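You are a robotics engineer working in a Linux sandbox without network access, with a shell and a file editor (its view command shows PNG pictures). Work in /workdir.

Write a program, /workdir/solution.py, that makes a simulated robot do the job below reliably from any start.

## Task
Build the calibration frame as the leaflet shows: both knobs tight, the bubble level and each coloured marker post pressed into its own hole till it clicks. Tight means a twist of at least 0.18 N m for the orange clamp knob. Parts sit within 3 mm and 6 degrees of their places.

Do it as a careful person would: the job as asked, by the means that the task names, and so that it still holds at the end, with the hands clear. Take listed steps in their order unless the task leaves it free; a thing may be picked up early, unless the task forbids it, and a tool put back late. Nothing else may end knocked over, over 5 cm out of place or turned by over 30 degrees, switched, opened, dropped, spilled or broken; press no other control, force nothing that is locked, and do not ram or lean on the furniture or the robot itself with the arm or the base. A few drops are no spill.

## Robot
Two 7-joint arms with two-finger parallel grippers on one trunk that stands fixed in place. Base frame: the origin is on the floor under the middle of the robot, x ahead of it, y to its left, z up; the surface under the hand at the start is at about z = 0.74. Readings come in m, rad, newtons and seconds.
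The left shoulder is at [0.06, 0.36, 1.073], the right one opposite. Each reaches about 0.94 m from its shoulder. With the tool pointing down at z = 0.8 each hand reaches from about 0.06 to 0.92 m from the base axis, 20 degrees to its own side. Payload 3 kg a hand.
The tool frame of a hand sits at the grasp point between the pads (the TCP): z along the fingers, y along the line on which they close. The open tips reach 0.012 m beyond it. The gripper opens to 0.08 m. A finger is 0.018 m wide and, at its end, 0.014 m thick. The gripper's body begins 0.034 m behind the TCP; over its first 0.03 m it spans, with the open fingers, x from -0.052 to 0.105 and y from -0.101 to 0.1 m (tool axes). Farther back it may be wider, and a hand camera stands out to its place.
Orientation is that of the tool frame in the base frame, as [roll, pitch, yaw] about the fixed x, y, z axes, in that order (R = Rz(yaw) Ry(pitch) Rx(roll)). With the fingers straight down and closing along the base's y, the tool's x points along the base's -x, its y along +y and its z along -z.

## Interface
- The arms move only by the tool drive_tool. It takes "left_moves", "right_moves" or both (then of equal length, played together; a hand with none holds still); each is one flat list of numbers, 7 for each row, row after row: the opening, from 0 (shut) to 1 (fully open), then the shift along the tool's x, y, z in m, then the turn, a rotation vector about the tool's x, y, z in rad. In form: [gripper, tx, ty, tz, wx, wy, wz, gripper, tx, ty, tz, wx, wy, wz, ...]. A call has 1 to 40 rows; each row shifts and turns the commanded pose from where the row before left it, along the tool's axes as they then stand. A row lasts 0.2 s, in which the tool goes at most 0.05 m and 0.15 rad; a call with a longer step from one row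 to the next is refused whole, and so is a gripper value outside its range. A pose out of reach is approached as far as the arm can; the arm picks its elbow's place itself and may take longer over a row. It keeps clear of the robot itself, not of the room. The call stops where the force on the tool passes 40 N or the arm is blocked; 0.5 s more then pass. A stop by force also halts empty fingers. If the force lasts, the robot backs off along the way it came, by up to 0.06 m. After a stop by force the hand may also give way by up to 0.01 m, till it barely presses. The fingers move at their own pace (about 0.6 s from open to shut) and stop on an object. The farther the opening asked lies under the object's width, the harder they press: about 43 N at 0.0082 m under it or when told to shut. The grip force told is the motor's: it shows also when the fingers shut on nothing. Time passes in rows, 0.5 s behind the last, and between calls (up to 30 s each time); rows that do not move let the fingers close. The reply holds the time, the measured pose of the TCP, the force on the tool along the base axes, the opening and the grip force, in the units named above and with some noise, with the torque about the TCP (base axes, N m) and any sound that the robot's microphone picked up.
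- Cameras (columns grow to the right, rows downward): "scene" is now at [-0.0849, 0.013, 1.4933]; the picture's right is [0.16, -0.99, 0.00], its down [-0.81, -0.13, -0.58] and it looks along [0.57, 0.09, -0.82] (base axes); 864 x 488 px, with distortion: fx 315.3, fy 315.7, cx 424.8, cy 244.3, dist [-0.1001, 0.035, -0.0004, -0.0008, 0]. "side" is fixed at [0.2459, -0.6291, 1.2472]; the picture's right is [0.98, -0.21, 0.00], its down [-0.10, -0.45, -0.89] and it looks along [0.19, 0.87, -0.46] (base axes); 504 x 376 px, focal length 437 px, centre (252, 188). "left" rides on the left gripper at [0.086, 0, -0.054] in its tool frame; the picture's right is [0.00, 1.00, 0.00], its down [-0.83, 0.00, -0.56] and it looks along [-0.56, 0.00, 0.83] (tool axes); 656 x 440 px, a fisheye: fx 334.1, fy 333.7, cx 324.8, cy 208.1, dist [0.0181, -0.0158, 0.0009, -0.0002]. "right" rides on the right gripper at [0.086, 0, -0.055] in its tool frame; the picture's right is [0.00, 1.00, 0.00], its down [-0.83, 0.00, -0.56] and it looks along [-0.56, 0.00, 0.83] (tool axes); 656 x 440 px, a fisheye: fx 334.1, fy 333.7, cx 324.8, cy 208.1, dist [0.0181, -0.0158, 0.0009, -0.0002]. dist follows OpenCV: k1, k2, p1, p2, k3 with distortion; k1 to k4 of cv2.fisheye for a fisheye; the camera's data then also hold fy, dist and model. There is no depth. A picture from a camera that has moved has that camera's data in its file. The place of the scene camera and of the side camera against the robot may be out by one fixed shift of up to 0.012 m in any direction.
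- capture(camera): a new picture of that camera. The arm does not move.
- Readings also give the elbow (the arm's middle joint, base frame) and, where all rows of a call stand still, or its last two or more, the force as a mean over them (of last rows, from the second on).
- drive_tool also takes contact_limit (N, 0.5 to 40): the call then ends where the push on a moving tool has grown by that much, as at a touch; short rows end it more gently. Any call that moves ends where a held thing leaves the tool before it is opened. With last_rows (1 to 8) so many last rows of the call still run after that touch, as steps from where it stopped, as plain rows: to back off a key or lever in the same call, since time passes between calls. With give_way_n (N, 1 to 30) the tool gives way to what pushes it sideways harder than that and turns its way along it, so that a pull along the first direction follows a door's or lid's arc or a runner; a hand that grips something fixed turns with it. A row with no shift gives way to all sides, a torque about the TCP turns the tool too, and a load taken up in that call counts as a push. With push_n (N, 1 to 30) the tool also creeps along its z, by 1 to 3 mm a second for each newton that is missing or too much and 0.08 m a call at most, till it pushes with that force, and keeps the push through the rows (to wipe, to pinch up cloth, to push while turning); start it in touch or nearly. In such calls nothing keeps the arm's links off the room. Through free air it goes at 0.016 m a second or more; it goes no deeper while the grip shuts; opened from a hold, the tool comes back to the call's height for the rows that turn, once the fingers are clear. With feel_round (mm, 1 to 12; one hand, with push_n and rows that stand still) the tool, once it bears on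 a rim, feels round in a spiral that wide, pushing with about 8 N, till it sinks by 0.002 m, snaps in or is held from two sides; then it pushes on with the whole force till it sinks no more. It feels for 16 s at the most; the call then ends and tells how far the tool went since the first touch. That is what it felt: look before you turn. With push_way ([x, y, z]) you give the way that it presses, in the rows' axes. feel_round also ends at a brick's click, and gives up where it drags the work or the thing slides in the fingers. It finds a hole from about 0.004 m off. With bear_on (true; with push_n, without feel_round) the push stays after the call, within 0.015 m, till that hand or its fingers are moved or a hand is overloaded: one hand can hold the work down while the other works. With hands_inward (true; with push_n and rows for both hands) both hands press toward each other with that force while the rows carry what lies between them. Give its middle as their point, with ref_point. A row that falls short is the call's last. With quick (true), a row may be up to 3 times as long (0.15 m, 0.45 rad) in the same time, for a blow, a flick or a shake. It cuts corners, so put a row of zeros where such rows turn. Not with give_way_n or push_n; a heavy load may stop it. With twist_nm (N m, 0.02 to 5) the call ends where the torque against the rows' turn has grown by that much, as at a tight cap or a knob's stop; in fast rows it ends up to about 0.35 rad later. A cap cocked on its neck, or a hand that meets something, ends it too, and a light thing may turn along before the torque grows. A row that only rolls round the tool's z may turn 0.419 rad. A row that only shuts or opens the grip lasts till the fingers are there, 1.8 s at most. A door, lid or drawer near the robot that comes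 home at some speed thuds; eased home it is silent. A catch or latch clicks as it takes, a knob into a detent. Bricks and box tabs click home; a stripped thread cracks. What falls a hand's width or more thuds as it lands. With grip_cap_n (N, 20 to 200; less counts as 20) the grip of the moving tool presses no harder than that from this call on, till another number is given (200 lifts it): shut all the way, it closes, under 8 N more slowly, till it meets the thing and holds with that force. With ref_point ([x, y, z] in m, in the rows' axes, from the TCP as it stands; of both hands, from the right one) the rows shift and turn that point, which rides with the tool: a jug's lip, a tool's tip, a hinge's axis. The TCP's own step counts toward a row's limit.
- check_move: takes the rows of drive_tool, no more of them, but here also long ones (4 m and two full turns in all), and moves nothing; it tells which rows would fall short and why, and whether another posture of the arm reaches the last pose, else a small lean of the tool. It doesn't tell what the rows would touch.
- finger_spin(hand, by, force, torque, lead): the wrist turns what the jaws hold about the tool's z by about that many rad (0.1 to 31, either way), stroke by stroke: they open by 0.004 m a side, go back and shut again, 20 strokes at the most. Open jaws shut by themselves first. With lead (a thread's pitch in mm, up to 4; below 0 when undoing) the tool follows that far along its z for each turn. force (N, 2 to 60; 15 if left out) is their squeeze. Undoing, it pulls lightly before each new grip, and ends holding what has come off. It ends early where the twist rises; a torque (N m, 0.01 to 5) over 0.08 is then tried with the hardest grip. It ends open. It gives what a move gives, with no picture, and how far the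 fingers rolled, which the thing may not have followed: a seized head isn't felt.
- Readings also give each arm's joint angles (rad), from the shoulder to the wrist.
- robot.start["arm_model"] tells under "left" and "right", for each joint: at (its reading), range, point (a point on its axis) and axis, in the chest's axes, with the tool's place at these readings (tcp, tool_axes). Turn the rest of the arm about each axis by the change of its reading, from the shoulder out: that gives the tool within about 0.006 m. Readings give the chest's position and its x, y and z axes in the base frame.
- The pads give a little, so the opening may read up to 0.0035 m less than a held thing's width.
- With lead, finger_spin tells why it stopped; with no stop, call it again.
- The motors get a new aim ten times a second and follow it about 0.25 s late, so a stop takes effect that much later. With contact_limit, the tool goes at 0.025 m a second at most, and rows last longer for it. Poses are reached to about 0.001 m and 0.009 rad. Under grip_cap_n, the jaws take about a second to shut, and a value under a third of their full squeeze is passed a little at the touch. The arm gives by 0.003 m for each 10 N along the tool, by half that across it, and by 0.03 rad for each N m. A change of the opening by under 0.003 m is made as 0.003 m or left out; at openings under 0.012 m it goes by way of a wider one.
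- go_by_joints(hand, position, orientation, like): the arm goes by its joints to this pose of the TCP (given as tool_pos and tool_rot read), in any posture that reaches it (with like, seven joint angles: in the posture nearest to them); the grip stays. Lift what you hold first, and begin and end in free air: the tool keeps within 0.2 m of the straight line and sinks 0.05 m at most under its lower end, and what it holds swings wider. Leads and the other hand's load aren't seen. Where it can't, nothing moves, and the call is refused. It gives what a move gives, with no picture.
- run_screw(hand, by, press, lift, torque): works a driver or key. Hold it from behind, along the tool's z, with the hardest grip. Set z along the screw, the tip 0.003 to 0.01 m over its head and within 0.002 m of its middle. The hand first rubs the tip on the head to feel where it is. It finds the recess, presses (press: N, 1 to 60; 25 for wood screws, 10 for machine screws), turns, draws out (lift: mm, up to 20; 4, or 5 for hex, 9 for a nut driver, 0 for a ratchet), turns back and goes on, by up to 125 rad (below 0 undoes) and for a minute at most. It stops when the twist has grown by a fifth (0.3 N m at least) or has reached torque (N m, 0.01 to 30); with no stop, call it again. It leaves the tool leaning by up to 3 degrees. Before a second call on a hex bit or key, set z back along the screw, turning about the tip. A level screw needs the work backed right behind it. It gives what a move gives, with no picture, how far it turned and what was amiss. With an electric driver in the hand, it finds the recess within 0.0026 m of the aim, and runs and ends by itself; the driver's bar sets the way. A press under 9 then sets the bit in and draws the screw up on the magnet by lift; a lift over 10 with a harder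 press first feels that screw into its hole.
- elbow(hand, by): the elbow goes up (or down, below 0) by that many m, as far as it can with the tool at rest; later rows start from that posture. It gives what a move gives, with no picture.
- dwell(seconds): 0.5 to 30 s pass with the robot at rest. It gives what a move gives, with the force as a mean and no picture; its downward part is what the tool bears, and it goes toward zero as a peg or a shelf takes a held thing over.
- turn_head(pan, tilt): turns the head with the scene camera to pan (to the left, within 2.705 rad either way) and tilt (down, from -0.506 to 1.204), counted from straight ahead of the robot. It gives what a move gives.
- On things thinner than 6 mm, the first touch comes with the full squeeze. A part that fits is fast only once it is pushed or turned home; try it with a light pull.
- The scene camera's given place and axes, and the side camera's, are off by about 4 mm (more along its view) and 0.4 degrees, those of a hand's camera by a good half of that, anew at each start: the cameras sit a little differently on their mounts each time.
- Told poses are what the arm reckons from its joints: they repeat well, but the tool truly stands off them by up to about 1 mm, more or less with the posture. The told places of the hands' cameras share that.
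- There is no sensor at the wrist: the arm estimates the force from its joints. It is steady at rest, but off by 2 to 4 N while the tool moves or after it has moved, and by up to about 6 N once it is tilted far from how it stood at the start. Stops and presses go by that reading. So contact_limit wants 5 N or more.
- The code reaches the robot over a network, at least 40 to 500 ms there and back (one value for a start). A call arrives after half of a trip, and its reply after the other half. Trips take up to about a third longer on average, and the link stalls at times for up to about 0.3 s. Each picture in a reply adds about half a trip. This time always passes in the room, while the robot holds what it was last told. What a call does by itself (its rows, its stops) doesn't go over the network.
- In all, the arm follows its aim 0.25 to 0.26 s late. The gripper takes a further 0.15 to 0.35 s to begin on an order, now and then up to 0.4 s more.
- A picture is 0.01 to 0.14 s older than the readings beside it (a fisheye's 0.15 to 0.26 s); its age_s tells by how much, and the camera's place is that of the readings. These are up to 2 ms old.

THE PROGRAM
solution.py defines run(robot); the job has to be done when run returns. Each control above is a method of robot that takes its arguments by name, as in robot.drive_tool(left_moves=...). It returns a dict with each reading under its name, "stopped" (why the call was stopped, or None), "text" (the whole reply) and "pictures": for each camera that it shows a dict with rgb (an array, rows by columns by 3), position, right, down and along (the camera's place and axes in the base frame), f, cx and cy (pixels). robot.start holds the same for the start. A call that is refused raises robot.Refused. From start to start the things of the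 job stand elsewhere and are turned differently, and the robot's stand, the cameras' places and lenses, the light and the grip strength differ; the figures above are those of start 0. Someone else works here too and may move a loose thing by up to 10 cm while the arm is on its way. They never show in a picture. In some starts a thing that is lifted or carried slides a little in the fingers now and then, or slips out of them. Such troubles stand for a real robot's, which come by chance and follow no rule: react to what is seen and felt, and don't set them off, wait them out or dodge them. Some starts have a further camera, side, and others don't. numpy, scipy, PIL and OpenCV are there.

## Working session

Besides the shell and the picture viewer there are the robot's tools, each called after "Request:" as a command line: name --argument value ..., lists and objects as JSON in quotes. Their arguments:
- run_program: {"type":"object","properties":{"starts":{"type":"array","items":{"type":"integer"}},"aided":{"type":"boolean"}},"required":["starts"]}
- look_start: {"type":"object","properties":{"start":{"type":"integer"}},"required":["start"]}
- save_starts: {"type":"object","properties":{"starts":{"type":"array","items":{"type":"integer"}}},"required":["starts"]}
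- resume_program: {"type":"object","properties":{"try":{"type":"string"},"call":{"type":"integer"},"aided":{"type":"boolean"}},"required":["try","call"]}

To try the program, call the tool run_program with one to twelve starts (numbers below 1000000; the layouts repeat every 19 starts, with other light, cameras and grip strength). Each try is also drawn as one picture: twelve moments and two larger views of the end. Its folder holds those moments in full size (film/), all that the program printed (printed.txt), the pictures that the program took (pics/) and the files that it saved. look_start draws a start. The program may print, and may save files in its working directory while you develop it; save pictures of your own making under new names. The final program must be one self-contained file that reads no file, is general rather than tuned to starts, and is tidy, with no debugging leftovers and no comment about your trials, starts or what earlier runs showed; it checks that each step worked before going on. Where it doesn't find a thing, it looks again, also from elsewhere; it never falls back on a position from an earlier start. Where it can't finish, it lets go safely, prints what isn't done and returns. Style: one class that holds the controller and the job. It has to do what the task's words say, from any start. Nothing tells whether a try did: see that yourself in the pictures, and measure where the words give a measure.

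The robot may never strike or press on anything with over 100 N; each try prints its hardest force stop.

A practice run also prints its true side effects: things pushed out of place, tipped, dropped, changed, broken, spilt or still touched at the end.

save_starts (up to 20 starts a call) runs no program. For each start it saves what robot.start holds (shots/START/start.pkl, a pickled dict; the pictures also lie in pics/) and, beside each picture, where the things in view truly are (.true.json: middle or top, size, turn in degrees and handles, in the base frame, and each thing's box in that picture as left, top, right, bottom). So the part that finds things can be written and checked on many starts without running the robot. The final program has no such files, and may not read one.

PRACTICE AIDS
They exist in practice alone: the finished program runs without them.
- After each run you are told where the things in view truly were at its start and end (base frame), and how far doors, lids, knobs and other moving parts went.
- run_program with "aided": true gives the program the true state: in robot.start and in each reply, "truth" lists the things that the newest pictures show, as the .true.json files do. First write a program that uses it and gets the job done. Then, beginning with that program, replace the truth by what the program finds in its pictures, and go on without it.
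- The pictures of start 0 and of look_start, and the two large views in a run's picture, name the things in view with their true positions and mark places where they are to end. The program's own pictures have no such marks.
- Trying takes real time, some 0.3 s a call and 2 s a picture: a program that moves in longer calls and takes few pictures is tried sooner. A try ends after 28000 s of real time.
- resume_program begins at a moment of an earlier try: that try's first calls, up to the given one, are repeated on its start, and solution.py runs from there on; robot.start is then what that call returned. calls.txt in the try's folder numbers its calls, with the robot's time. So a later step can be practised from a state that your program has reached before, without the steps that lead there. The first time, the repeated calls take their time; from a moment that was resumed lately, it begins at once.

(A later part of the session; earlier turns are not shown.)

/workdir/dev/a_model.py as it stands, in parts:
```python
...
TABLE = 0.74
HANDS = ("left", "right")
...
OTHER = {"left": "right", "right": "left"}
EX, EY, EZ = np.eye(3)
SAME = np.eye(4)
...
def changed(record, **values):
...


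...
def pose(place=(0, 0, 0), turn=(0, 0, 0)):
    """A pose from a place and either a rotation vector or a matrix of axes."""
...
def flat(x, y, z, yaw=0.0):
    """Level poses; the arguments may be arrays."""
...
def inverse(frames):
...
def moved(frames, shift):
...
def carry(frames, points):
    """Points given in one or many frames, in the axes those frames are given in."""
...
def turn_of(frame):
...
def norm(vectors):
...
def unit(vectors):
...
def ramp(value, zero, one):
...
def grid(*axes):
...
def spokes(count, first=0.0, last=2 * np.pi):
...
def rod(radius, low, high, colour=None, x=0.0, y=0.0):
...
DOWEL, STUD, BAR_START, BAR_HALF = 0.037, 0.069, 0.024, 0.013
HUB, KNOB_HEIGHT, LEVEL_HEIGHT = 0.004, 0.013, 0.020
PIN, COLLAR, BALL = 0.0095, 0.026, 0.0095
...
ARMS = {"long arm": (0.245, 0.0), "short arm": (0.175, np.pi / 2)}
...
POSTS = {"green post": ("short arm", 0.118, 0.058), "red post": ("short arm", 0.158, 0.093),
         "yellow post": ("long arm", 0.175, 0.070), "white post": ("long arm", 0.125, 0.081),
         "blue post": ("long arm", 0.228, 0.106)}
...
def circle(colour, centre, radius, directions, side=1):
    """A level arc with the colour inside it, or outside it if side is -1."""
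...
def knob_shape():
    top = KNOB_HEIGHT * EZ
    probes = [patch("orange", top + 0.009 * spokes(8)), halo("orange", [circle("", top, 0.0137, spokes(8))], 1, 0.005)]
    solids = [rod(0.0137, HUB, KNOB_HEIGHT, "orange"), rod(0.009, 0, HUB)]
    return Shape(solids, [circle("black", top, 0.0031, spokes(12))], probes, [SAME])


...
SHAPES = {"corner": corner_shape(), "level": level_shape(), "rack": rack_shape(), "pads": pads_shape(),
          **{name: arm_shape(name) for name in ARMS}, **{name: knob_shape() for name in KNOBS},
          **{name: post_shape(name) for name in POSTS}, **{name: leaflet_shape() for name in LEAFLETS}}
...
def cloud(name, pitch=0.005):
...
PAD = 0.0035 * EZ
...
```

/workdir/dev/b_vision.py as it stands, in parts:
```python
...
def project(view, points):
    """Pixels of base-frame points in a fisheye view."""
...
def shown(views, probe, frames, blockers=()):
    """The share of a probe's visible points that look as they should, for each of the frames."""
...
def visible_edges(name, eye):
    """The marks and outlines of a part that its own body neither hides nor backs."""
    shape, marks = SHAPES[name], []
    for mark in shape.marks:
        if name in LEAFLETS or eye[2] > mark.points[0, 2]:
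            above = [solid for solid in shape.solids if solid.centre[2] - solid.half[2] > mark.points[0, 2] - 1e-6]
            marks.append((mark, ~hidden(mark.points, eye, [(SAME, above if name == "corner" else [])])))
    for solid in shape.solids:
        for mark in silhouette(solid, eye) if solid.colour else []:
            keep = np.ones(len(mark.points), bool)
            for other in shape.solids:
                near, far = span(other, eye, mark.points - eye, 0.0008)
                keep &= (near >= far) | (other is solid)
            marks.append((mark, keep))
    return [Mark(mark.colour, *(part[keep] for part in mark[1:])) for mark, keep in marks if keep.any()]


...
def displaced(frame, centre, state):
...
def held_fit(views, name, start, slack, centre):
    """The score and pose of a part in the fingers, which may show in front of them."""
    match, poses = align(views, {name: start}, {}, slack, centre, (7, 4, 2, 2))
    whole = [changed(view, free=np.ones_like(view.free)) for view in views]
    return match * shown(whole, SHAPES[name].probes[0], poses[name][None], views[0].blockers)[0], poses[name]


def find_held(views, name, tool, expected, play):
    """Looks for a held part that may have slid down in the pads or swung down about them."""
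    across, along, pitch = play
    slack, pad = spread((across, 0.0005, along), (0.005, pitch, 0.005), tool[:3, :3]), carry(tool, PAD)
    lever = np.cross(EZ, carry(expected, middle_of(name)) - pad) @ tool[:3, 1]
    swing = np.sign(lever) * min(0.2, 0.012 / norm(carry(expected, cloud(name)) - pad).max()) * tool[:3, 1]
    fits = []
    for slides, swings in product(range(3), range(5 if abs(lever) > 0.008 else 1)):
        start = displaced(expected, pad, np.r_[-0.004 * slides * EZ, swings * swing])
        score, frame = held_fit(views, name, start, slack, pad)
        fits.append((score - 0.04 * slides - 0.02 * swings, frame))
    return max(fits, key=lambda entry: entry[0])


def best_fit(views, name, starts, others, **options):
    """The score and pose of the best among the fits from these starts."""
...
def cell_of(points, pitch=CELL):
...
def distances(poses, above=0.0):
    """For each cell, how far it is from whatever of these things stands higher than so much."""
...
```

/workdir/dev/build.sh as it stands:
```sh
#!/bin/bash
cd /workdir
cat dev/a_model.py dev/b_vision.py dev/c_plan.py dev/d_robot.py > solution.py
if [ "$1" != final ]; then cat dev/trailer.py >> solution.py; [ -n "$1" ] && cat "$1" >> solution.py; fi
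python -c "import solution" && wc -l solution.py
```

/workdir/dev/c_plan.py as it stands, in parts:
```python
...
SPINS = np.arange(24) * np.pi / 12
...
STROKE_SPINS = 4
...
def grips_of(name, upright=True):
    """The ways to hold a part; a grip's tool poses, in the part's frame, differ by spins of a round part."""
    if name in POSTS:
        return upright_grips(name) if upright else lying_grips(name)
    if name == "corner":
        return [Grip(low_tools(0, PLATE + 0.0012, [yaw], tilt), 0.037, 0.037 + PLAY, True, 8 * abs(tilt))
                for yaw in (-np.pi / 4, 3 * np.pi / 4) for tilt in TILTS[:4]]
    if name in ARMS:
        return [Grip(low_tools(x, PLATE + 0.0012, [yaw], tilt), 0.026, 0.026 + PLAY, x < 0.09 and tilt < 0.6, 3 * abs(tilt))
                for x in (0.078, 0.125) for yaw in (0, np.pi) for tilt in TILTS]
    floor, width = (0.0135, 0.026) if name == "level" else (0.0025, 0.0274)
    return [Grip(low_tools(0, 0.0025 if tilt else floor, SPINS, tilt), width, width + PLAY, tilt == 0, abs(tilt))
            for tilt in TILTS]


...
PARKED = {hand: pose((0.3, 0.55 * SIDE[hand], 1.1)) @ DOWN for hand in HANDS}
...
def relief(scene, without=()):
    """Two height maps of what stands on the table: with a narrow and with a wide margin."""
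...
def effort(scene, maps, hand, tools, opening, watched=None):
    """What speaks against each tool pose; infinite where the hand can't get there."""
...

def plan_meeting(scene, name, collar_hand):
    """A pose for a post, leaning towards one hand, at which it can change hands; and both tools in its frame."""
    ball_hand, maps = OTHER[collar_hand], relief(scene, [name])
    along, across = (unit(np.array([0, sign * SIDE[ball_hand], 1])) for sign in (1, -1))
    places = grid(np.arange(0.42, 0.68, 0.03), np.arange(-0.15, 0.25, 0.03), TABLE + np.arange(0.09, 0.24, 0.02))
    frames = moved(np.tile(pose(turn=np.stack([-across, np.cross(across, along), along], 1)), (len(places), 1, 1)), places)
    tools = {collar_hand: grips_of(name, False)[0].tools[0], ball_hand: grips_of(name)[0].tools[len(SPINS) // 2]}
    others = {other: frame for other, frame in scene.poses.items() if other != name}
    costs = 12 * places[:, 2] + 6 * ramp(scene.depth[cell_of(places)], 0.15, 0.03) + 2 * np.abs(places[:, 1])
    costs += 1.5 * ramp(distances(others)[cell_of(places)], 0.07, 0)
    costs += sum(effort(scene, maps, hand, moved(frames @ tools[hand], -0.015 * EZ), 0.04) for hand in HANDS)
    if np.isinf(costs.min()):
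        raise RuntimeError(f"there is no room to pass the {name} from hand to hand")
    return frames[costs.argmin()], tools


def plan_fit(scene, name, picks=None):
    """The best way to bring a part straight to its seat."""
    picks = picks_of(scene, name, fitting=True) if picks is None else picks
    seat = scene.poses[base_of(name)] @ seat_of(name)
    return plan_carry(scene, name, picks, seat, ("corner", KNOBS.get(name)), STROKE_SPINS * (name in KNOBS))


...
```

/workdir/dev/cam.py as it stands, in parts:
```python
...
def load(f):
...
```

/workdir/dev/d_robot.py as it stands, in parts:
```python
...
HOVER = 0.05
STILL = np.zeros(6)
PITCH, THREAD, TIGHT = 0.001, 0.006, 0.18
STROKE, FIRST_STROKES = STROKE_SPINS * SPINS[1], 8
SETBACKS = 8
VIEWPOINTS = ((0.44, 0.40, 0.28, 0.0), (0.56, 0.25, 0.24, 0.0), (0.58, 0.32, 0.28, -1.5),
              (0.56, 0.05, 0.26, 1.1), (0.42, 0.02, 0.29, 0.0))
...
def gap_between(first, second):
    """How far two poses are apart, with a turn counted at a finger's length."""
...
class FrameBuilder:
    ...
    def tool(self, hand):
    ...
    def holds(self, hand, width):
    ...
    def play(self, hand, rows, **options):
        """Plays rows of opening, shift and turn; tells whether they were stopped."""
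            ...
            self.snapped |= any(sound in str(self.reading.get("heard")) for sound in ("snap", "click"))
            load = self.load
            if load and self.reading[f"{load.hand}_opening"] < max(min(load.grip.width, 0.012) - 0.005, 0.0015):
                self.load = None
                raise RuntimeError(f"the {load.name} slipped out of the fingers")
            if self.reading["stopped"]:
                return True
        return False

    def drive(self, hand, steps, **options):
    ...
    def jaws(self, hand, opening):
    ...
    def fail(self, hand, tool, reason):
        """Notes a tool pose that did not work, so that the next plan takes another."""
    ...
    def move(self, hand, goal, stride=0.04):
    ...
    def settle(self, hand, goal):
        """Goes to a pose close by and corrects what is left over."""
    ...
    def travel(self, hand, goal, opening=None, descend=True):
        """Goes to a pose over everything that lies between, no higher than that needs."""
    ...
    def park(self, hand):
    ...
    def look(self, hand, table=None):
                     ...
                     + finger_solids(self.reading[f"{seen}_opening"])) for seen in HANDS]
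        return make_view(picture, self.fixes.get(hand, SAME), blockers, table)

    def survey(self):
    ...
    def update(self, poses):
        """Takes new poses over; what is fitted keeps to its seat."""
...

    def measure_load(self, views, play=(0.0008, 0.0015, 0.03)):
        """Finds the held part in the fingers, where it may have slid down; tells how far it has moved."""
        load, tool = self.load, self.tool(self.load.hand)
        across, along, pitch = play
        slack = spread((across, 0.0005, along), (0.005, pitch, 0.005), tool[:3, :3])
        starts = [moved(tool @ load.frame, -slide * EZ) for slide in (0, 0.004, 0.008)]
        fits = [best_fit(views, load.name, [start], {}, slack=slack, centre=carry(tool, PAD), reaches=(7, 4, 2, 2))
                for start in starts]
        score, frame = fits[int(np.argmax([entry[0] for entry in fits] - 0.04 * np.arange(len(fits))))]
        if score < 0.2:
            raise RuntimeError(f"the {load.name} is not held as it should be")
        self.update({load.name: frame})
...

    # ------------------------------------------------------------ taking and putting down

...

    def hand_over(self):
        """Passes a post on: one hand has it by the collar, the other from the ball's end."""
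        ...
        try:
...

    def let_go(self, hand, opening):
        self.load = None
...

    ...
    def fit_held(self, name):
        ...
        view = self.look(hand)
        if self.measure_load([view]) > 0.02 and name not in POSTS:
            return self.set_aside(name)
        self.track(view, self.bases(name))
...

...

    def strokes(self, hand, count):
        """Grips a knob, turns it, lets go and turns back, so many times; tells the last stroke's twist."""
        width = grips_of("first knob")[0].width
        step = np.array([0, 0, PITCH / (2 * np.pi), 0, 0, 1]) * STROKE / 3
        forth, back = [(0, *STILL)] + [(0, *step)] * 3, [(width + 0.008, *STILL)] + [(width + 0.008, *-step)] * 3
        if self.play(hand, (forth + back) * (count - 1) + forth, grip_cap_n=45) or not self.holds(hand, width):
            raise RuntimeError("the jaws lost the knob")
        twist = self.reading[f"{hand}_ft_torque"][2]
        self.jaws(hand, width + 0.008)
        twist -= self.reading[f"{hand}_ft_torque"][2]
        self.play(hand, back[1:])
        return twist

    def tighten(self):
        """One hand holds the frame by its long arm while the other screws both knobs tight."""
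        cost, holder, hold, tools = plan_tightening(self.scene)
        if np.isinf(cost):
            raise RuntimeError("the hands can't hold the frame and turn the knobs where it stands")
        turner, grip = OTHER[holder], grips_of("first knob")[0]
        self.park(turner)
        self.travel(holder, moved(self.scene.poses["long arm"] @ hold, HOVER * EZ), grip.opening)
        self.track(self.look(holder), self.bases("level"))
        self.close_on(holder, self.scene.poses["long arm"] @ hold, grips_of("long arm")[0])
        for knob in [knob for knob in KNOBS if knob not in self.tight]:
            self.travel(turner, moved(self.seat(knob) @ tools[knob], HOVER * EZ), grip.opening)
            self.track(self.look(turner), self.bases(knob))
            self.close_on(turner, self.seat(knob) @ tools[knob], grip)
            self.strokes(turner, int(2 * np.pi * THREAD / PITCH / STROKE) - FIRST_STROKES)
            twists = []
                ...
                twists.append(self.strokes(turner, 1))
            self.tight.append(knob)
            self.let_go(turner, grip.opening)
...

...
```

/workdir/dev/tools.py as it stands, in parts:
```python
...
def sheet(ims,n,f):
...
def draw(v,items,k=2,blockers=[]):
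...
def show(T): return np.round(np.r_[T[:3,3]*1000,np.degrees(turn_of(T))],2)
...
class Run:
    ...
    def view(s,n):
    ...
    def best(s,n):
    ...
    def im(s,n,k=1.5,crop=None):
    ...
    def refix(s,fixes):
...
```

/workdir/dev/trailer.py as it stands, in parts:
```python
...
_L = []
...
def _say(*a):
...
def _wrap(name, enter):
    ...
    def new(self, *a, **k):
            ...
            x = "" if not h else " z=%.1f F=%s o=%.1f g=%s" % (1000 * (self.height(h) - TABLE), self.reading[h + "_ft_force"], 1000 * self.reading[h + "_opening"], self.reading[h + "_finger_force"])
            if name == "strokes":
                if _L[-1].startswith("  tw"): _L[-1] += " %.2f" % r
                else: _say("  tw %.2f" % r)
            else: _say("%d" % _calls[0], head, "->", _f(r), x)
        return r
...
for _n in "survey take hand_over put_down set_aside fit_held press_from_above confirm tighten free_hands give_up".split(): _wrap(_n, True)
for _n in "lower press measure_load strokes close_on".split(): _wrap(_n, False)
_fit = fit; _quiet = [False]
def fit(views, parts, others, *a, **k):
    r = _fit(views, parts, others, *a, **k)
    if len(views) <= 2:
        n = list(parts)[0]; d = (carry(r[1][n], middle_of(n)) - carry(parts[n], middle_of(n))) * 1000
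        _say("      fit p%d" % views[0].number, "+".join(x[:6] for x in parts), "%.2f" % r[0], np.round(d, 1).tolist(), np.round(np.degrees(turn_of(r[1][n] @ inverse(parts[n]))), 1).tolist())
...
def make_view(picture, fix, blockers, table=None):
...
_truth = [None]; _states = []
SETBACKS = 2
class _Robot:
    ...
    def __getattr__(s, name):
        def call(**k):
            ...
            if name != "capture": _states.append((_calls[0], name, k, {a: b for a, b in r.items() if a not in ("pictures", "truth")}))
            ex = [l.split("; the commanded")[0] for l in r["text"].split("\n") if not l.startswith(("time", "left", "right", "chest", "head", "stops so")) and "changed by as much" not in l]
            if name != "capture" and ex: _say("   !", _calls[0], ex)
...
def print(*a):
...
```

View /workdir/pics/v.png

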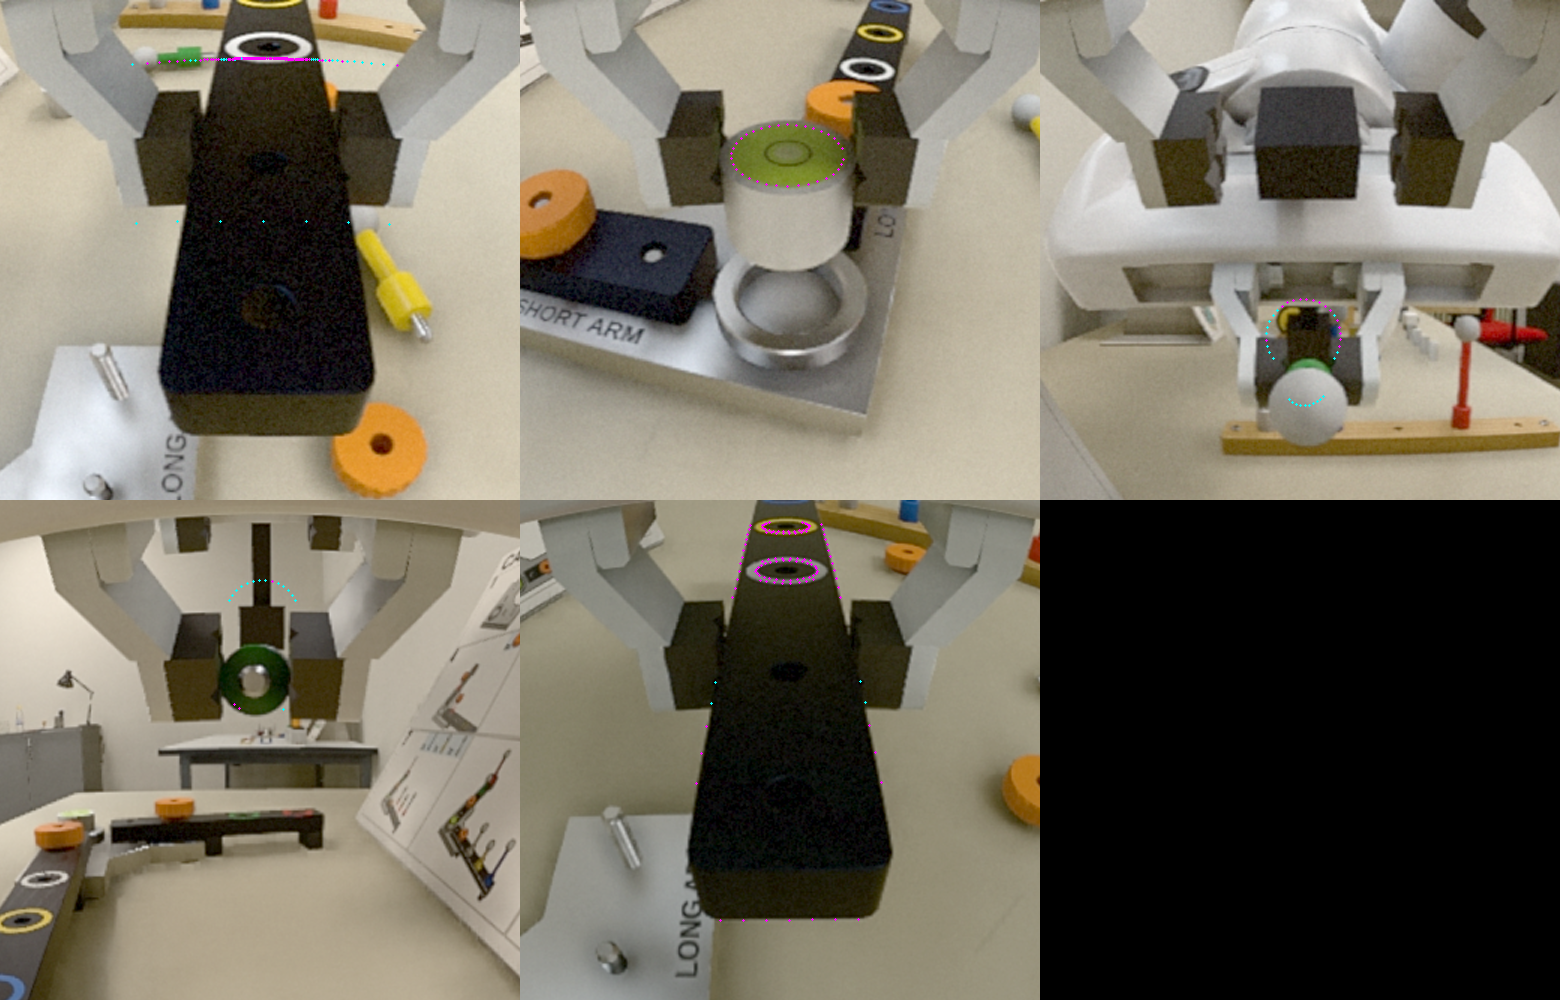

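```bash
cd /workdir; python - <<'E'
p='dev/b_vision.py'; s=open(p).read()
s=s.replace('''    return match * shown(whole, SHAPES[name].probes[0], poses[name][None], views[0].blockers)[0], poses[name]
''','''    shares = [shown(whole, probe, poses[name][None], views[0].blockers)[0]
              for probe in SHAPES[name].probes if probe.test == "has"]
    return match ** 2 * (0.2 + 0.8 * np.mean(shares)), poses[name]
''')
s=s.replace('''    swing = np.sign(lever) * min(0.2, 0.012 / norm(carry(expected, cloud(name)) - pad).max()) * tool[:3, 1]
    fits = []
    for slides, swings in product(range(3), range(5 if abs(lever) > 0.008 else 1)):
        start = displaced(expected, pad, np.r_[-0.004 * slides * EZ, swings * swing])
        score, frame = held_fit(views, name, start, slack, pad)
        fits.append((score - 0.04 * slides - 0.02 * swings, frame))
''','''    swings = (0, 0.06, 0.12) if name in ARMS else np.arange(0, 1.1, 0.15) if abs(lever) > 0.008 else [0]
    fits = []
    for slide, swing in product((0, 0.004, 0.008), swings):
        start = displaced(expected, pad, np.r_[-slide * EZ, np.sign(lever) * swing * tool[:3, 1]])
        score, frame = held_fit(views, name, start, slack, pad)
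        fits.append((score - 10 * slide - 0.05 * swing, frame))
''')
open(p,'w').write(s)
E
python dev/t14.py | awk '{ if ($0 ~ /post|start8|start6|start5/) print }'
```

```text
022_start5 [13] long arm 0.74 (was 0.50) [ 0.  -0.   0.3] [-0.   4.4 -0.1] 0.1s
022_start5 [16] short arm 0.92 (was 0.70) [ 0.3 -0.9 -0.5] [-0.  -0.  -0.3] 0.1s
022_start5 [19] first knob 0.94 (was 0.50) [-0.6 -0.5 -0.3] [ 0.   0.5 -0. ] 0.0s
022_start5 [24] second knob 0.94 (was 0.71) [-0.8  0.2 -0.6] [-0.  0.  0.] 0.0s
022_start5 [32] level 0.89 (was 0.04) [ 0.8  0.  -0.9] [ 0.  -0.5  0. ] 0.0s
022_start5 [45] level 0.88 (was 0.11) [ 1. -0.  0.] [-0.  -1.1 -0. ] 0.0s
023_start2 [35, 36] green post 0.63 (was 0.19) [-4.1 -0.3 -2.7] [0.  6.4 0. ] 0.5s
023_start2 [49, 50] green post 0.53 (was 0.12) [-3.2 -0.3  0.8] [ 0.  -0.6  0. ] 0.6s
023_start2 [63, 64] green post 0.60 (was 0.14) [-3.4 -0.8 -3.2] [0.  5.5 0.1] 0.5s
023_start3 [37, 38] green post 0.51 (was 0.10) [-0.5  0.6 -1.1] [-0.   5.5 -0.1] 0.6s
023_start3 [51, 52] green post 0.56 (was 0.12) [-0.7  0.9 -0. ] [-0.   3.8 -0.1] 0.6s
023_start3 [65, 66] green post 0.61 (was 0.11) [ 0.4  0.4 -0.6] [-0.   2.4 -0. ] 0.5s
023_start6 [13] long arm 0.66 (was 0.55) [ 0.5 -0.1  0.3] [-0.  -0.2  0.1] 0.1s
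023_start6 [16] short arm 0.83 (was 0.48) [ 0.6 -1.1  0.3] [-0.1 -5.  -0.3] 0.1s
023_start6 [19] first knob 0.62 (was 0.70) [-0.6 -0.5 -0.4] [-0.   1.1  0. ] 0.0s
023_start6 [24] second knob 0.94 (was 0.80) [-0.2  0.5  0.8] [ 0.   0.4 -0. ] 0.0s
023_start6 [44] level 0.80 (was 0.69) [0.9 0.1 0.4] [ 0.  -0.1  0. ] 0.0s
023_start6 [49, 50] green post 0.73 (was 0.19) [-4.6 -0.2 -1.8] [0.  2.5 0. ] 0.6s
023_start6 [63, 64] green post 0.74 (was 0.20) [-2.2  0.   0. ] [ 0.   1.3 -0. ] 0.6s
023_start6 [65] green post 0.80 (was 0.66) [-0.3  0.3  5.7] [-0.1 -0.9 -0. ] 0.0s
023_start6 [68] red post 0.40 (was 0.14) [ 0.1 -0.8  0.3] [ 0.2  0.3 -0.1] 0.0s
023_start8 [13] long arm 0.74 (was 0.47) [-1.2 -0.4 -0.4] [0.  0.5 0.1] 0.1s
023_start8 [16] short arm 0.85 (was 0.62) [-0.7  0.3 -0.7] [-0.  -0.   0.4] 0.1s
023_start8 [19] first knob 0.94 (was 0.83) [-0.3 -0.5  0.2] [-0.   0.5  0. ] 0.0s
023_start8 [22] second knob 0.94 (was 0.83) [0.2 0.1 1.3] [ 0.   0.1 -0. ] 0.0s
023_start8 [30] level 0.46 (was 0.28) [ 0.5 -0.4 -1.9] [ 0.  -0.3  0. ] 0.0s
023_start8 [35, 36] green post 0.30 (was 0.06) [-3.3  0.4  1.5] [-0.  39.3  0. ] 0.6s
023_start8 [49, 50] green post 0.67 (was 0.19) [-2.5  1.2 -2.1] [-0.   2.2 -0.2] 0.6s
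023_start8 [63, 64] green post 0.63 (was 0.12) [-1.8  0.7 -1.3] [-0.   1.9 -0.1] 0.6s
```

```bash
cd /workdir; cat > dev/t20.py <<'E'
exec(open('/workdir/dev/tools.py').read())
for d in sorted(glob.glob('/workdir/runs/023_start*')):
    r=Run(d.split('/')[-1]); r.refix(pickle.load(open(d+'/fix.pkl','rb'))); seen=set()
    for e in r.events:
        n=e[0][0]; name=list(e[1])[0]
        if name in POSTS and n not in seen:
            seen.add(n); vs=[r.view(n) for n in e[0]]; T=r.best(n)[name][1]
            if 'centre' in e[4]:
                T=e[1][name]; tool=min(vs[0].tools,key=lambda t:norm(carry(t,PAD)-e[4]['centre']))
                sc,F=find_held(vs,name,tool,T,(0.003,0.003,0.12) if len(vs)>1 else (0.0008,0.0015,0.03))
            else: sc,F=best_fit(vs,name,[T],e[2])
            tr=[x for x in vs[-1].truth if name.split()[0] in x['name'] and 'post' in x['name']]
            if tr:
                mid=POSTS[name][2]/2*EZ; c=np.array(tr[0]['centre'])
                print(d[-10:],e[0],name,'held' if 'centre' in e[4] else 'free','%.2f'%sc,'err',((carry(F,mid)-c)@F[:3,:3]*1000).round(1),'logged',((carry(T,mid)-c)@T[:3,:3]*1000).round(1),tr[0]['tilt'],tr[0]['size'])
E
python dev/t20.py
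```

```text
023_start2 [34] green post free 0.74 err [-0.4 -0.2 -0.1] logged [-0.4 -1.   0.6] 87 [0.019, 0.019, 0.058]
023_start2 [35, 36] green post held 0.63 err [0.1 0.1 2.7] logged [ 1.3  0.4 -1.3] 47 [0.019, 0.019, 0.058]
023_start2 [37] green post free 0.74 err [ 0.8 -1.2  0.1] logged [ 0.7 -2.   0.8] 87 [0.019, 0.019, 0.058]
023_start2 [48] green post free 0.75 err [ 0.5 -1.1 -0.1] logged [ 0.5 -1.9  0.5] 87 [0.019, 0.019, 0.058]
023_start2 [49, 50] green post held 0.53 err [ 2.1 -0.6  3.3] logged [ 1.2 -0.3  0.2] 46 [0.019, 0.019, 0.058]
023_start2 [51] green post free 0.75 err [-0.2 -0.4  0. ] logged [-0.3 -1.2  0.7] 87 [0.019, 0.019, 0.058]
023_start2 [62] green post free 0.76 err [-0.4 -0.3 -0.5] logged [-0.4 -1.1  0.2] 87 [0.019, 0.019, 0.058]
023_start2 [63, 64] green post held 0.60 err [-0.3 -0.4  2.6] logged [ 1.6  0.5 -0.7] 47 [0.019, 0.019, 0.058]
023_start3 [36] green post free 0.79 err [-0.5  1.1  1.1] logged [-0.5  0.7  1.7] 87 [0.019, 0.019, 0.058]
023_start3 [37, 38] green post held 0.51 err [1.1 1.4 2.4] logged [1.  0.8 2. ] 46 [0.019, 0.019, 0.058]
023_start3 [39] green post free 0.76 err [-0.1  0.5  1.6] logged [-0.2 -0.   2.2] 87 [0.019, 0.019, 0.058]
023_start3 [50] green post free 0.77 err [-0.4  0.6  1.6] logged [-0.4  0.1  2.2] 87 [0.019, 0.019, 0.058]
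023_start3 [51, 52] green post held 0.56 err [1.4 0.4 2.4] logged [ 0.6 -0.5  1.8] 46 [0.019, 0.019, 0.058]
023_start3 [53] green post free 0.78 err [-0.2  1.6  1.1] logged [-0.2  1.1  1.7] 87 [0.019, 0.019, 0.058]
023_start3 [64] green post free 0.83 err [-0.6  1.3  0.6] logged [-0.7  0.8  1.2] 87 [0.019, 0.019, 0.058]
023_start3 [65, 66] green post held 0.61 err [0.3 0.4 0.2] logged [ 0.4 -0.   0.7] 46 [0.019, 0.019, 0.058]
023_start6 [46] green post free 0.86 err [-0.7  0.4 -1.5] logged [-0.6  0.1 -0.8] 87 [0.019, 0.019, 0.058]
023_start6 [47] green post free 0.86 err [-0.4  0.5 -0.2] logged [-0.3  0.2  0.5] 87 [0.019, 0.019, 0.058]
023_start6 [48] green post free 0.76 err [-0.2 -0.2 -0.1] logged [-0.3  0.6 -0.9] 87 [0.019, 0.019, 0.058]
023_start6 [49, 50] green post held 0.73 err [0.8 0.5 2.4] logged [ 1.8  0.7 -2.3] 45 [0.019, 0.019, 0.058]
023_start6 [51] green post free 0.75 err [0.9 0.3 1.2] logged [0.7 1.2 0.5] 87 [0.019, 0.019, 0.058]
023_start6 [62] green post free 0.72 err [0.7 0.4 1.2] logged [0.6 1.3 0.4] 87 [0.019, 0.019, 0.058]
023_start6 [63, 64] green post held 0.74 err [1.3 0.5 2.6] logged [0.9 0.4 0.4] 45 [0.019, 0.019, 0.058]
023_start6 [65] green post held 0.80 err [-0.2  0.5 -0.3] logged [-0.7  1.1  5.4] 3 [0.019, 0.019, 0.058]
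023_start6 [66] green post free 0.56 err [-0.1  0.5  0.4] logged [0.7 0.4 0.4] 0 [0.019, 0.019, 0.058]
023_start6 [67] red post free 0.83 err [-0.1 -0.1  0.2] logged [0.7 0.1 0.3] 0 [0.019, 0.019, 0.093]
023_start6 [68] red post held 0.40 err [0.  0.1 0.9] logged [ 0.4 -0.6  1.2] 0 [0.019, 0.019, 0.093]
023_start8 [32] green post free 0.86 err [-0.2 -0.8 -0.7] logged [-0.3 -1.9 -0.9] 87 [0.019, 0.019, 0.058]
023_start8 [33] green post free 0.85 err [-0.3  0.7 -0.7] logged [-0.4 -0.3 -0.9] 87 [0.019, 0.019, 0.058]
023_start8 [34] green post free 0.78 err [-0.1  0.8 -0.1] logged [-0.3 -0.  -0.9] 87 [0.019, 0.019, 0.058]
023_start8 [35, 36] green post held 0.30 err [ 0.2  0.  -1.1] logged [-10.8  -0.3   0.6] 84 [0.019, 0.019, 0.058]
023_start8 [37] green post free 0.76 err [-0.2  0.9 -0.1] logged [-0.4  0.1 -0.9] 87 [0.019, 0.019, 0.058]
023_start8 [48] green post free 0.77 err [-0.2  0.7 -0.2] logged [-0.4 -0.1 -1. ] 87 [0.019, 0.019, 0.058]
023_start8 [49, 50] green post held 0.67 err [-0.4  1.2  1. ] logged [ 1.1 -0.  -1.5] 46 [0.019, 0.019, 0.058]
023_start8 [51] green post free 0.76 err [-0.2  0.9 -0.4] logged [-0.4  0.1 -1.2] 87 [0.019, 0.019, 0.058]
023_start8 [62] green post free 0.74 err [-0.3  0.8 -0.5] logged [-0.4 -0.  -1.3] 87 [0.019, 0.019, 0.058]
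023_start8 [63, 64] green post held 0.63 err [-0.9  0.2  0.6] logged [-0.1 -0.6 -1.1] 45 [0.019, 0.019, 0.058]
```

```bash
cd /workdir; cat > dev/t19.py <<'E'
exec(open('/workdir/dev/tools.py').read())
ims=[]
for tag,ns in (('023_start2',(35,)),('023_start6',(49,)),('023_start3',(51,))):
    r=Run(tag); r.refix(pickle.load(open(r.dir+'/fix.pkl','rb')))
    for n in ns:
        e=[e for e in r.fits(n) if 'centre' in e[4]][0]; name=list(e[1])[0]; T=e[1][name]; vs=[r.view(n) for n in e[0]]
        tool=min(vs[0].tools,key=lambda t:norm(carry(t,PAD)-e[4]['centre']))
        sc,F=find_held(vs,name,tool,T,(0.003,0.003,0.12) if len(vs)>1 else (0.0008,0.0015,0.03))
        for v in vs:
            k=4; im=draw(v,[(name,F)],k); u=project(v,carry(F,0.035*EZ)); u=((np.array(v.size[::-1])-u)*k).astype(int)
            ims.append(im[u[1]-260:u[1]+260,u[0]-130:u[0]+130])
sheet(ims,6,'v')
E
python dev/t19.py
```

```text
Traceback (most recent call last):
  File "/workdir/dev/t19.py", line 12, in <module>
    sheet(ims,6,'v')
    ~~~~~^^^^^^^^^^^
  File "<string>", line 15, in sheet
ValueError: all the input array dimensions except for the concatenation axis must match exactly, but along dimension 0, the array at index 0 has size 520 and the array at index 3 has size 0
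```

View /workdir/pics/v.png

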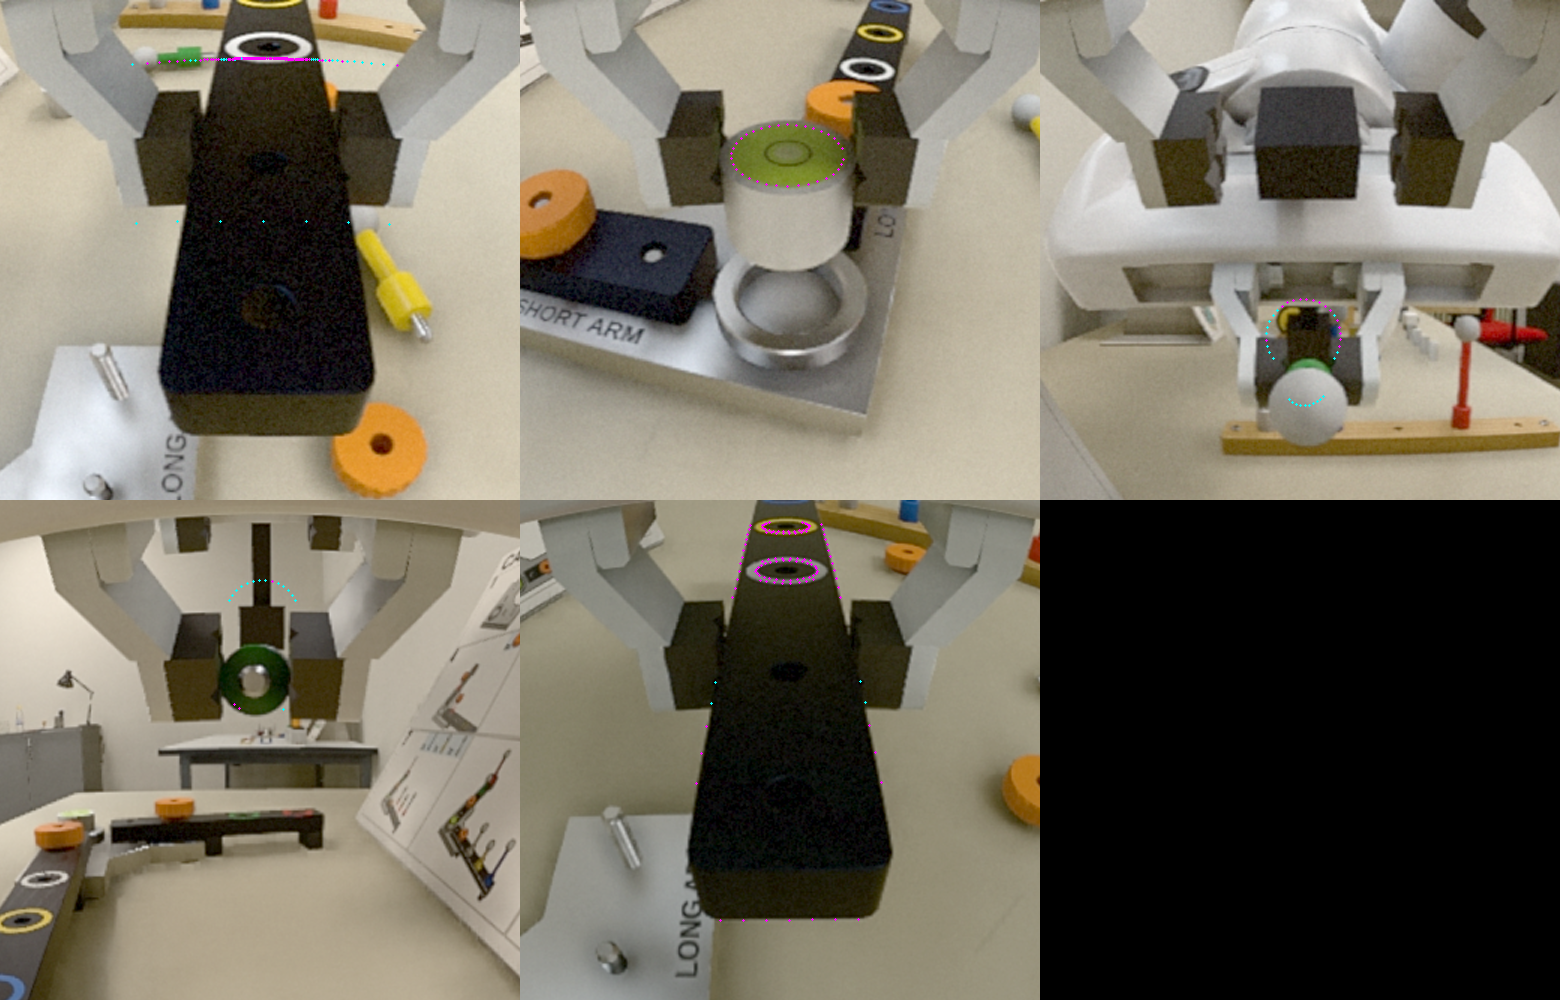

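```bash
cd /workdir; sed -i 's/ims.append(im\[u\[1\]-260/u[1]=max(u[1],260); ims.append(im[u[1]-260/' dev/t19.py; python dev/t19.py && echo ok
```

```text
ok
```

View /workdir/pics/v.png

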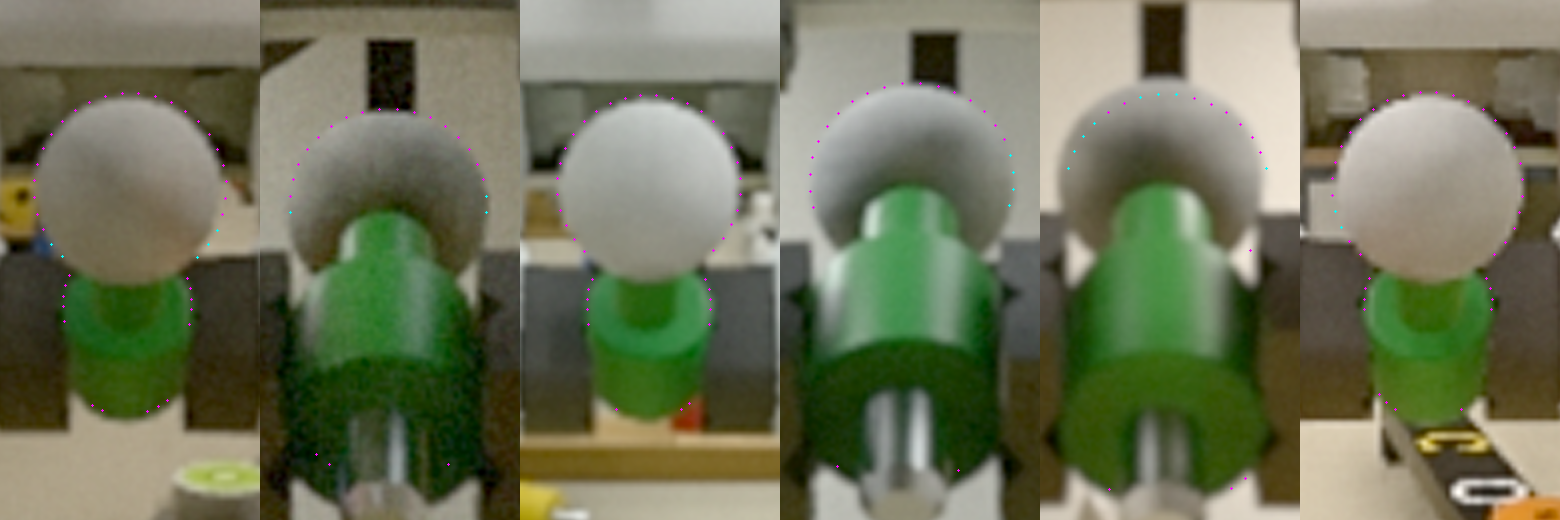

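```bash
cd /workdir; python - <<'E'
p='dev/b_vision.py'; s=open(p).read()
s=s.replace('''                keep &= (near >= far) | (other is solid)
''','''                contrasts = other.kind == "ball" and solid.colour != "white"
                keep &= (near >= far) | (other is solid) | (contrasts & (near > 1))
''')
open(p,'w').write(s)
E
sed -i 's/(0.003,0.003,0.12)/(0.001,0.002,0.12)/' dev/t20.py dev/t19.py dev/t14.py; python dev/t20.py | grep held
```

```text
023_start2 [35, 36] green post held 0.62 err [0.7 0.2 1.2] logged [ 1.3  0.4 -1.3] 47 [0.019, 0.019, 0.058]
023_start2 [49, 50] green post held 0.54 err [ 1.  -0.6  2.1] logged [ 1.2 -0.3  0.2] 46 [0.019, 0.019, 0.058]
023_start2 [63, 64] green post held 0.56 err [ 0.4 -0.5  1.5] logged [ 1.6  0.5 -0.7] 47 [0.019, 0.019, 0.058]
023_start3 [37, 38] green post held 0.52 err [1.1 1.4 2.2] logged [1.  0.8 2. ] 46 [0.019, 0.019, 0.058]
023_start3 [51, 52] green post held 0.53 err [1.2 0.4 2.1] logged [ 0.6 -0.5  1.8] 46 [0.019, 0.019, 0.058]
023_start3 [65, 66] green post held 0.65 err [0.7 0.4 0.9] logged [ 0.4 -0.   0.7] 46 [0.019, 0.019, 0.058]
023_start6 [49, 50] green post held 0.74 err [-0.2  0.4  0.5] logged [ 1.8  0.7 -2.3] 45 [0.019, 0.019, 0.058]
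023_start6 [63, 64] green post held 0.74 err [0.7 0.4 1.8] logged [0.9 0.4 0.4] 45 [0.019, 0.019, 0.058]
023_start6 [65] green post held 0.80 err [-0.2  0.5 -0.3] logged [-0.7  1.1  5.4] 3 [0.019, 0.019, 0.058]
023_start6 [68] red post held 0.40 err [0.  0.1 0.9] logged [ 0.4 -0.6  1.2] 0 [0.019, 0.019, 0.093]
023_start8 [35, 36] green post held 0.31 err [ 0.7 -0.1 -3.6] logged [-10.8  -0.3   0.6] 84 [0.019, 0.019, 0.058]
023_start8 [49, 50] green post held 0.66 err [-0.8  1.3  0.3] logged [ 1.1 -0.  -1.5] 46 [0.019, 0.019, 0.058]
023_start8 [63, 64] green post held 0.63 err [-1.2  0.2  0.1] logged [-0.1 -0.6 -1.1] 45 [0.019, 0.019, 0.058]
```

```bash
cd /workdir; python - <<'E'
p='dev/c_plan.py'; s=open(p).read()
old=s[s.index('def plan_meeting('):s.index('def plan_fit(')]
new='''def plan_meeting(scene, name, tools):
    """A pose for a part at which the hands, with these tool poses in its frame, lean towards each other."""
    left, right = (tools[hand][:3, 2] for hand in HANDS)
    across, up, maps = unit(right - left), -unit(left + right), relief(scene, [name])
    places = grid(np.arange(0.42, 0.68, 0.03), np.arange(-0.15, 0.25, 0.03), TABLE + np.arange(0.09, 0.24, 0.02))
    frames = flat(*places.T) @ pose(turn=np.stack([np.cross(across, up), across, up]))
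    others = {other: frame for other, frame in scene.poses.items() if other != name}
    costs = 12 * places[:, 2] + 6 * ramp(scene.depth[cell_of(places)], 0.15, 0.03) + 2 * np.abs(places[:, 1])
    costs += 1.5 * ramp(distances(others)[cell_of(places)], 0.07, 0)
    costs += sum(effort(scene, maps, hand, moved(frames @ tools[hand], -0.015 * EZ), 0.04) for hand in HANDS)
    if np.isinf(costs.min()):
        raise RuntimeError(f"there is no room to pass the {name} from hand to hand")
    return frames[costs.argmin()]


'''
s=s.replace(old,new); open(p,'w').write(s)

p='dev/d_robot.py'; s=open(p).read()
s=s.replace('''            load = self.load
            if load and self.reading[f"{load.hand}_opening"] < max(min(load.grip.width, 0.012) - 0.005, 0.0015):
                self.load = None
                raise RuntimeError(f"the {load.name} slipped out of the fingers")
''','''            load = self.load
            if load and (self.reading[f"{load.hand}_opening"] < max(min(load.grip.width, 0.012) - 0.005, 0.0015)
                         or load.hand == hand and "left the tool" in str(self.reading["stopped"])):
                self.load = None
                raise RuntimeError(f"the {load.name} slipped out of the fingers")
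''')
s=s.replace('''        return make_view(picture, self.fixes.get(hand, SAME), blockers, table)
''','''        return changed(make_view(picture, self.fixes.get(hand, SAME), blockers, table), tool=self.tool(hand))
''')
old=s[s.index('    def measure_load('):s.index('    # ------------------------------------------------------------ taking and putting down')]
new='''    def measure_load(self, views, play=(0.0008, 0.0015, 0.03)):
        """Finds the held part in the fingers; tells how far it has moved there, or None if it doesn't show."""
        load, tool = self.load, self.tool(self.load.hand)
        score, frame = find_held(views, load.name, tool, tool @ load.frame, play)
        if score < 0.18:
            return None
        self.update({load.name: frame})
        load.frame, before = inverse(tool) @ frame, load.frame
        return gap_between(load.frame, before)

'''
s=s.replace(old,new)
old=s[s.index('    def hand_over('):s.index('    def let_go(')]
new='''    def present(self, taker, hold, opening):
        """Holds a post out to the other hand until it shows as planned; gives that hand's tool pose on it."""
        load, giver = self.load, self.load.hand
        for _ in range(3):
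            meeting = plan_meeting(self.scene, load.name, {giver: inverse(load.frame), taker: hold})
            self.travel(giver, meeting @ inverse(load.frame))
            self.travel(taker, meeting @ hold @ pose(-0.12 * EZ), opening)
            self.settle(taker, meeting @ hold @ pose(-HOVER * EZ))
            views = [self.look(hand, self.table_colours[hand]) for hand in HANDS]
            change = self.measure_load(views, (0.001, 0.002, 0.12))
            if change is None:
                break
            if change < 0.014:
                return self.tool(giver) @ load.frame @ hold
            self.move(taker, self.tool(taker) @ pose(-0.09 * EZ), 0.02)
        raise RuntimeError(f"the {load.name} is not held as it should be")

    def hand_over(self):
        """Passes a post on: one hand has it by the collar, the other from the ball's end."""
        load, giver = self.load, self.load.hand
        taker, grip = OTHER[giver], grips_of(load.name, not load.grip.upright)[0]
        hold = grip.tools[len(grip.tools) // 2]
        if load.grip.upright:
            load.frame = inverse(load.grip.tools[len(SPINS) // 2])
        try:
            tool = self.present(taker, hold, grip.opening)
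            self.settle(taker, tool @ pose(-HOVER * EZ))
            self.move(taker, tool, 0.008)
            self.settle(taker, tool)
            self.jaws(taker, 0)
            if not self.holds(taker, grip.width):
                self.fail(taker, tool, f"the {taker} hand missed the {load.name}")
            self.load = SimpleNamespace(name=load.name, hand=taker, grip=grip, frame=inverse(hold))
            self.jaws(giver, load.grip.opening)
        finally:
            free = OTHER[self.load.hand] if self.load else taker
            if gap_between(self.tool(free), PARKED[free]) > 0.03:
                self.jaws(free, max(self.openings[free], grip.opening))
                self.move(free, self.tool(free) @ pose(-0.12 * EZ), 0.02)
        self.park(giver)

'''
s=s.replace(old,new)
s=s.replace('''        if self.measure_load([view]) > 0.02 and name not in POSTS:
''','''        if (self.measure_load([view]) or 0) > 0.02 and name not in POSTS:
''')
old=s[s.index('    def strokes('):s.index('    def tighten(')]
new='''    def strokes(self, hand, count):
        """Grips a knob, turns it, lets go and turns back, so many times."""
        step = np.array([0, 0, PITCH / (2 * np.pi), 0, 0, 1]) * STROKE / 3
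        forth, back = [(0, *STILL)] + [(0, *step)] * 3, [(LOOSE, *STILL)] + [(LOOSE, *-step)] * 3
        if self.play(hand, (forth + back) * (count - 1) + forth, grip_cap_n=45) or not self.holds(hand, WHEEL):
            raise RuntimeError("the jaws lost the knob")
        self.play(hand, back)

    def resists(self, hand):
        """Turns a knob slowly by one stroke; tells whether it stood against that with the twist of a tight one."""
        start = self.tool(hand)
        self.jaws(hand, 0)
        stopped = self.drive(hand, [(0, 0, 0, 0, 0, STROKE / 8)] * 8, twist_nm=1.25 * TIGHT)
        self.jaws(hand, LOOSE)
        self.move(hand, start)
        return stopped

    def screw_down(self, hand, knob):
        """Runs a knob down its thread and goes on until it has stood against several strokes."""
        self.strokes(hand, int(2 * np.pi * THREAD / PITCH / STROKE) - FIRST_STROKES)
        stops = []
        while sum(stops[-4:]) < 3:
            if len(stops) > 30:
                raise RuntimeError(f"the {knob} does not get tight")
            stops.append(self.resists(hand))
            self.strokes(hand, 1)

'''
s=s.replace(old,new)
old=s[s.index('            self.strokes(turner, int(2'):s.index('            self.tight.append(knob)')]
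s=s.replace(old,'            self.screw_down(turner, knob)\n')
s=s.replace('STROKE, FIRST_STROKES = STROKE_SPINS * SPINS[1], 8\n','STROKE, FIRST_STROKES = STROKE_SPINS * SPINS[1], 8\nLOOSE = WHEEL + 0.008\n')
open(p,'w').write(s)
p='dev/a_model.py'; s=open(p).read()
s=s.replace('HUB, KNOB_HEIGHT, LEVEL_HEIGHT = 0.004, 0.013, 0.020','HUB, WHEEL, KNOB_HEIGHT, LEVEL_HEIGHT = 0.004, 0.0274, 0.013, 0.020')
s=s.replace('circle("", top, 0.0137, spokes(8))','circle("", top, WHEEL / 2, spokes(8))').replace('rod(0.0137, HUB','rod(WHEEL / 2, HUB')
open(p,'w').write(s)
p='dev/c_plan.py'; s=open(p).read()
s=s.replace('else (0.0025, 0.0274)','else (0.0025, WHEEL)'); open(p,'w').write(s)

p='dev/trailer.py'; s=open(p).read()
s=s.replace('''            if name == "strokes":
                if _L[-1].startswith("  tw"): _L[-1] += " %.2f" % r
                else: _say("  tw %.2f" % r)
''','''            if name == "resists":
                if _L[-1].startswith("  tw"): _L[-1] += " %d" % r
                else: _say("  tw %d" % r)
''').replace('measure_load strokes close_on','measure_load resists close_on').replace('SETBACKS = 2','SETBACKS = 6')
s=s.replace('''def fit(views, parts, others, *a, **k):
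    r = _fit(views, parts, others, *a, **k)
    if len(views) <= 2:
''','''_fh = find_held
def find_held(views, name, tool, expected, play):
    r = _fh(views, name, tool, expected, play); d = inverse(tool) @ r[1] @ inverse(expected) @ tool
    _say("      held p%d" % views[0].number, name, "%.2f" % r[0], np.round((carry(d, PAD) - PAD) * 1000, 1).tolist(), np.round(np.degrees(turn_of(d)), 1).tolist())
    _events.append(([v.number for v in views], {name: expected}, {}, (), dict(centre=carry(tool, PAD), tool=tool, play=play), (r[0], {name: r[1]})))
    return r
def fit(views, parts, others, *a, **k):
    r = _fit(views, parts, others, *a, **k)
    if len(views) <= 2:
''')
s=s.replace('''and "changed by as much" not in l]''','''and "changed by as much" not in l and not ("twist_nm" in k and "stopped" in l and ("twist" in l or "torque" in l))]''')
open(p,'w').write(s)
E
dev/build.sh
```

```text
1741 solution.py
```

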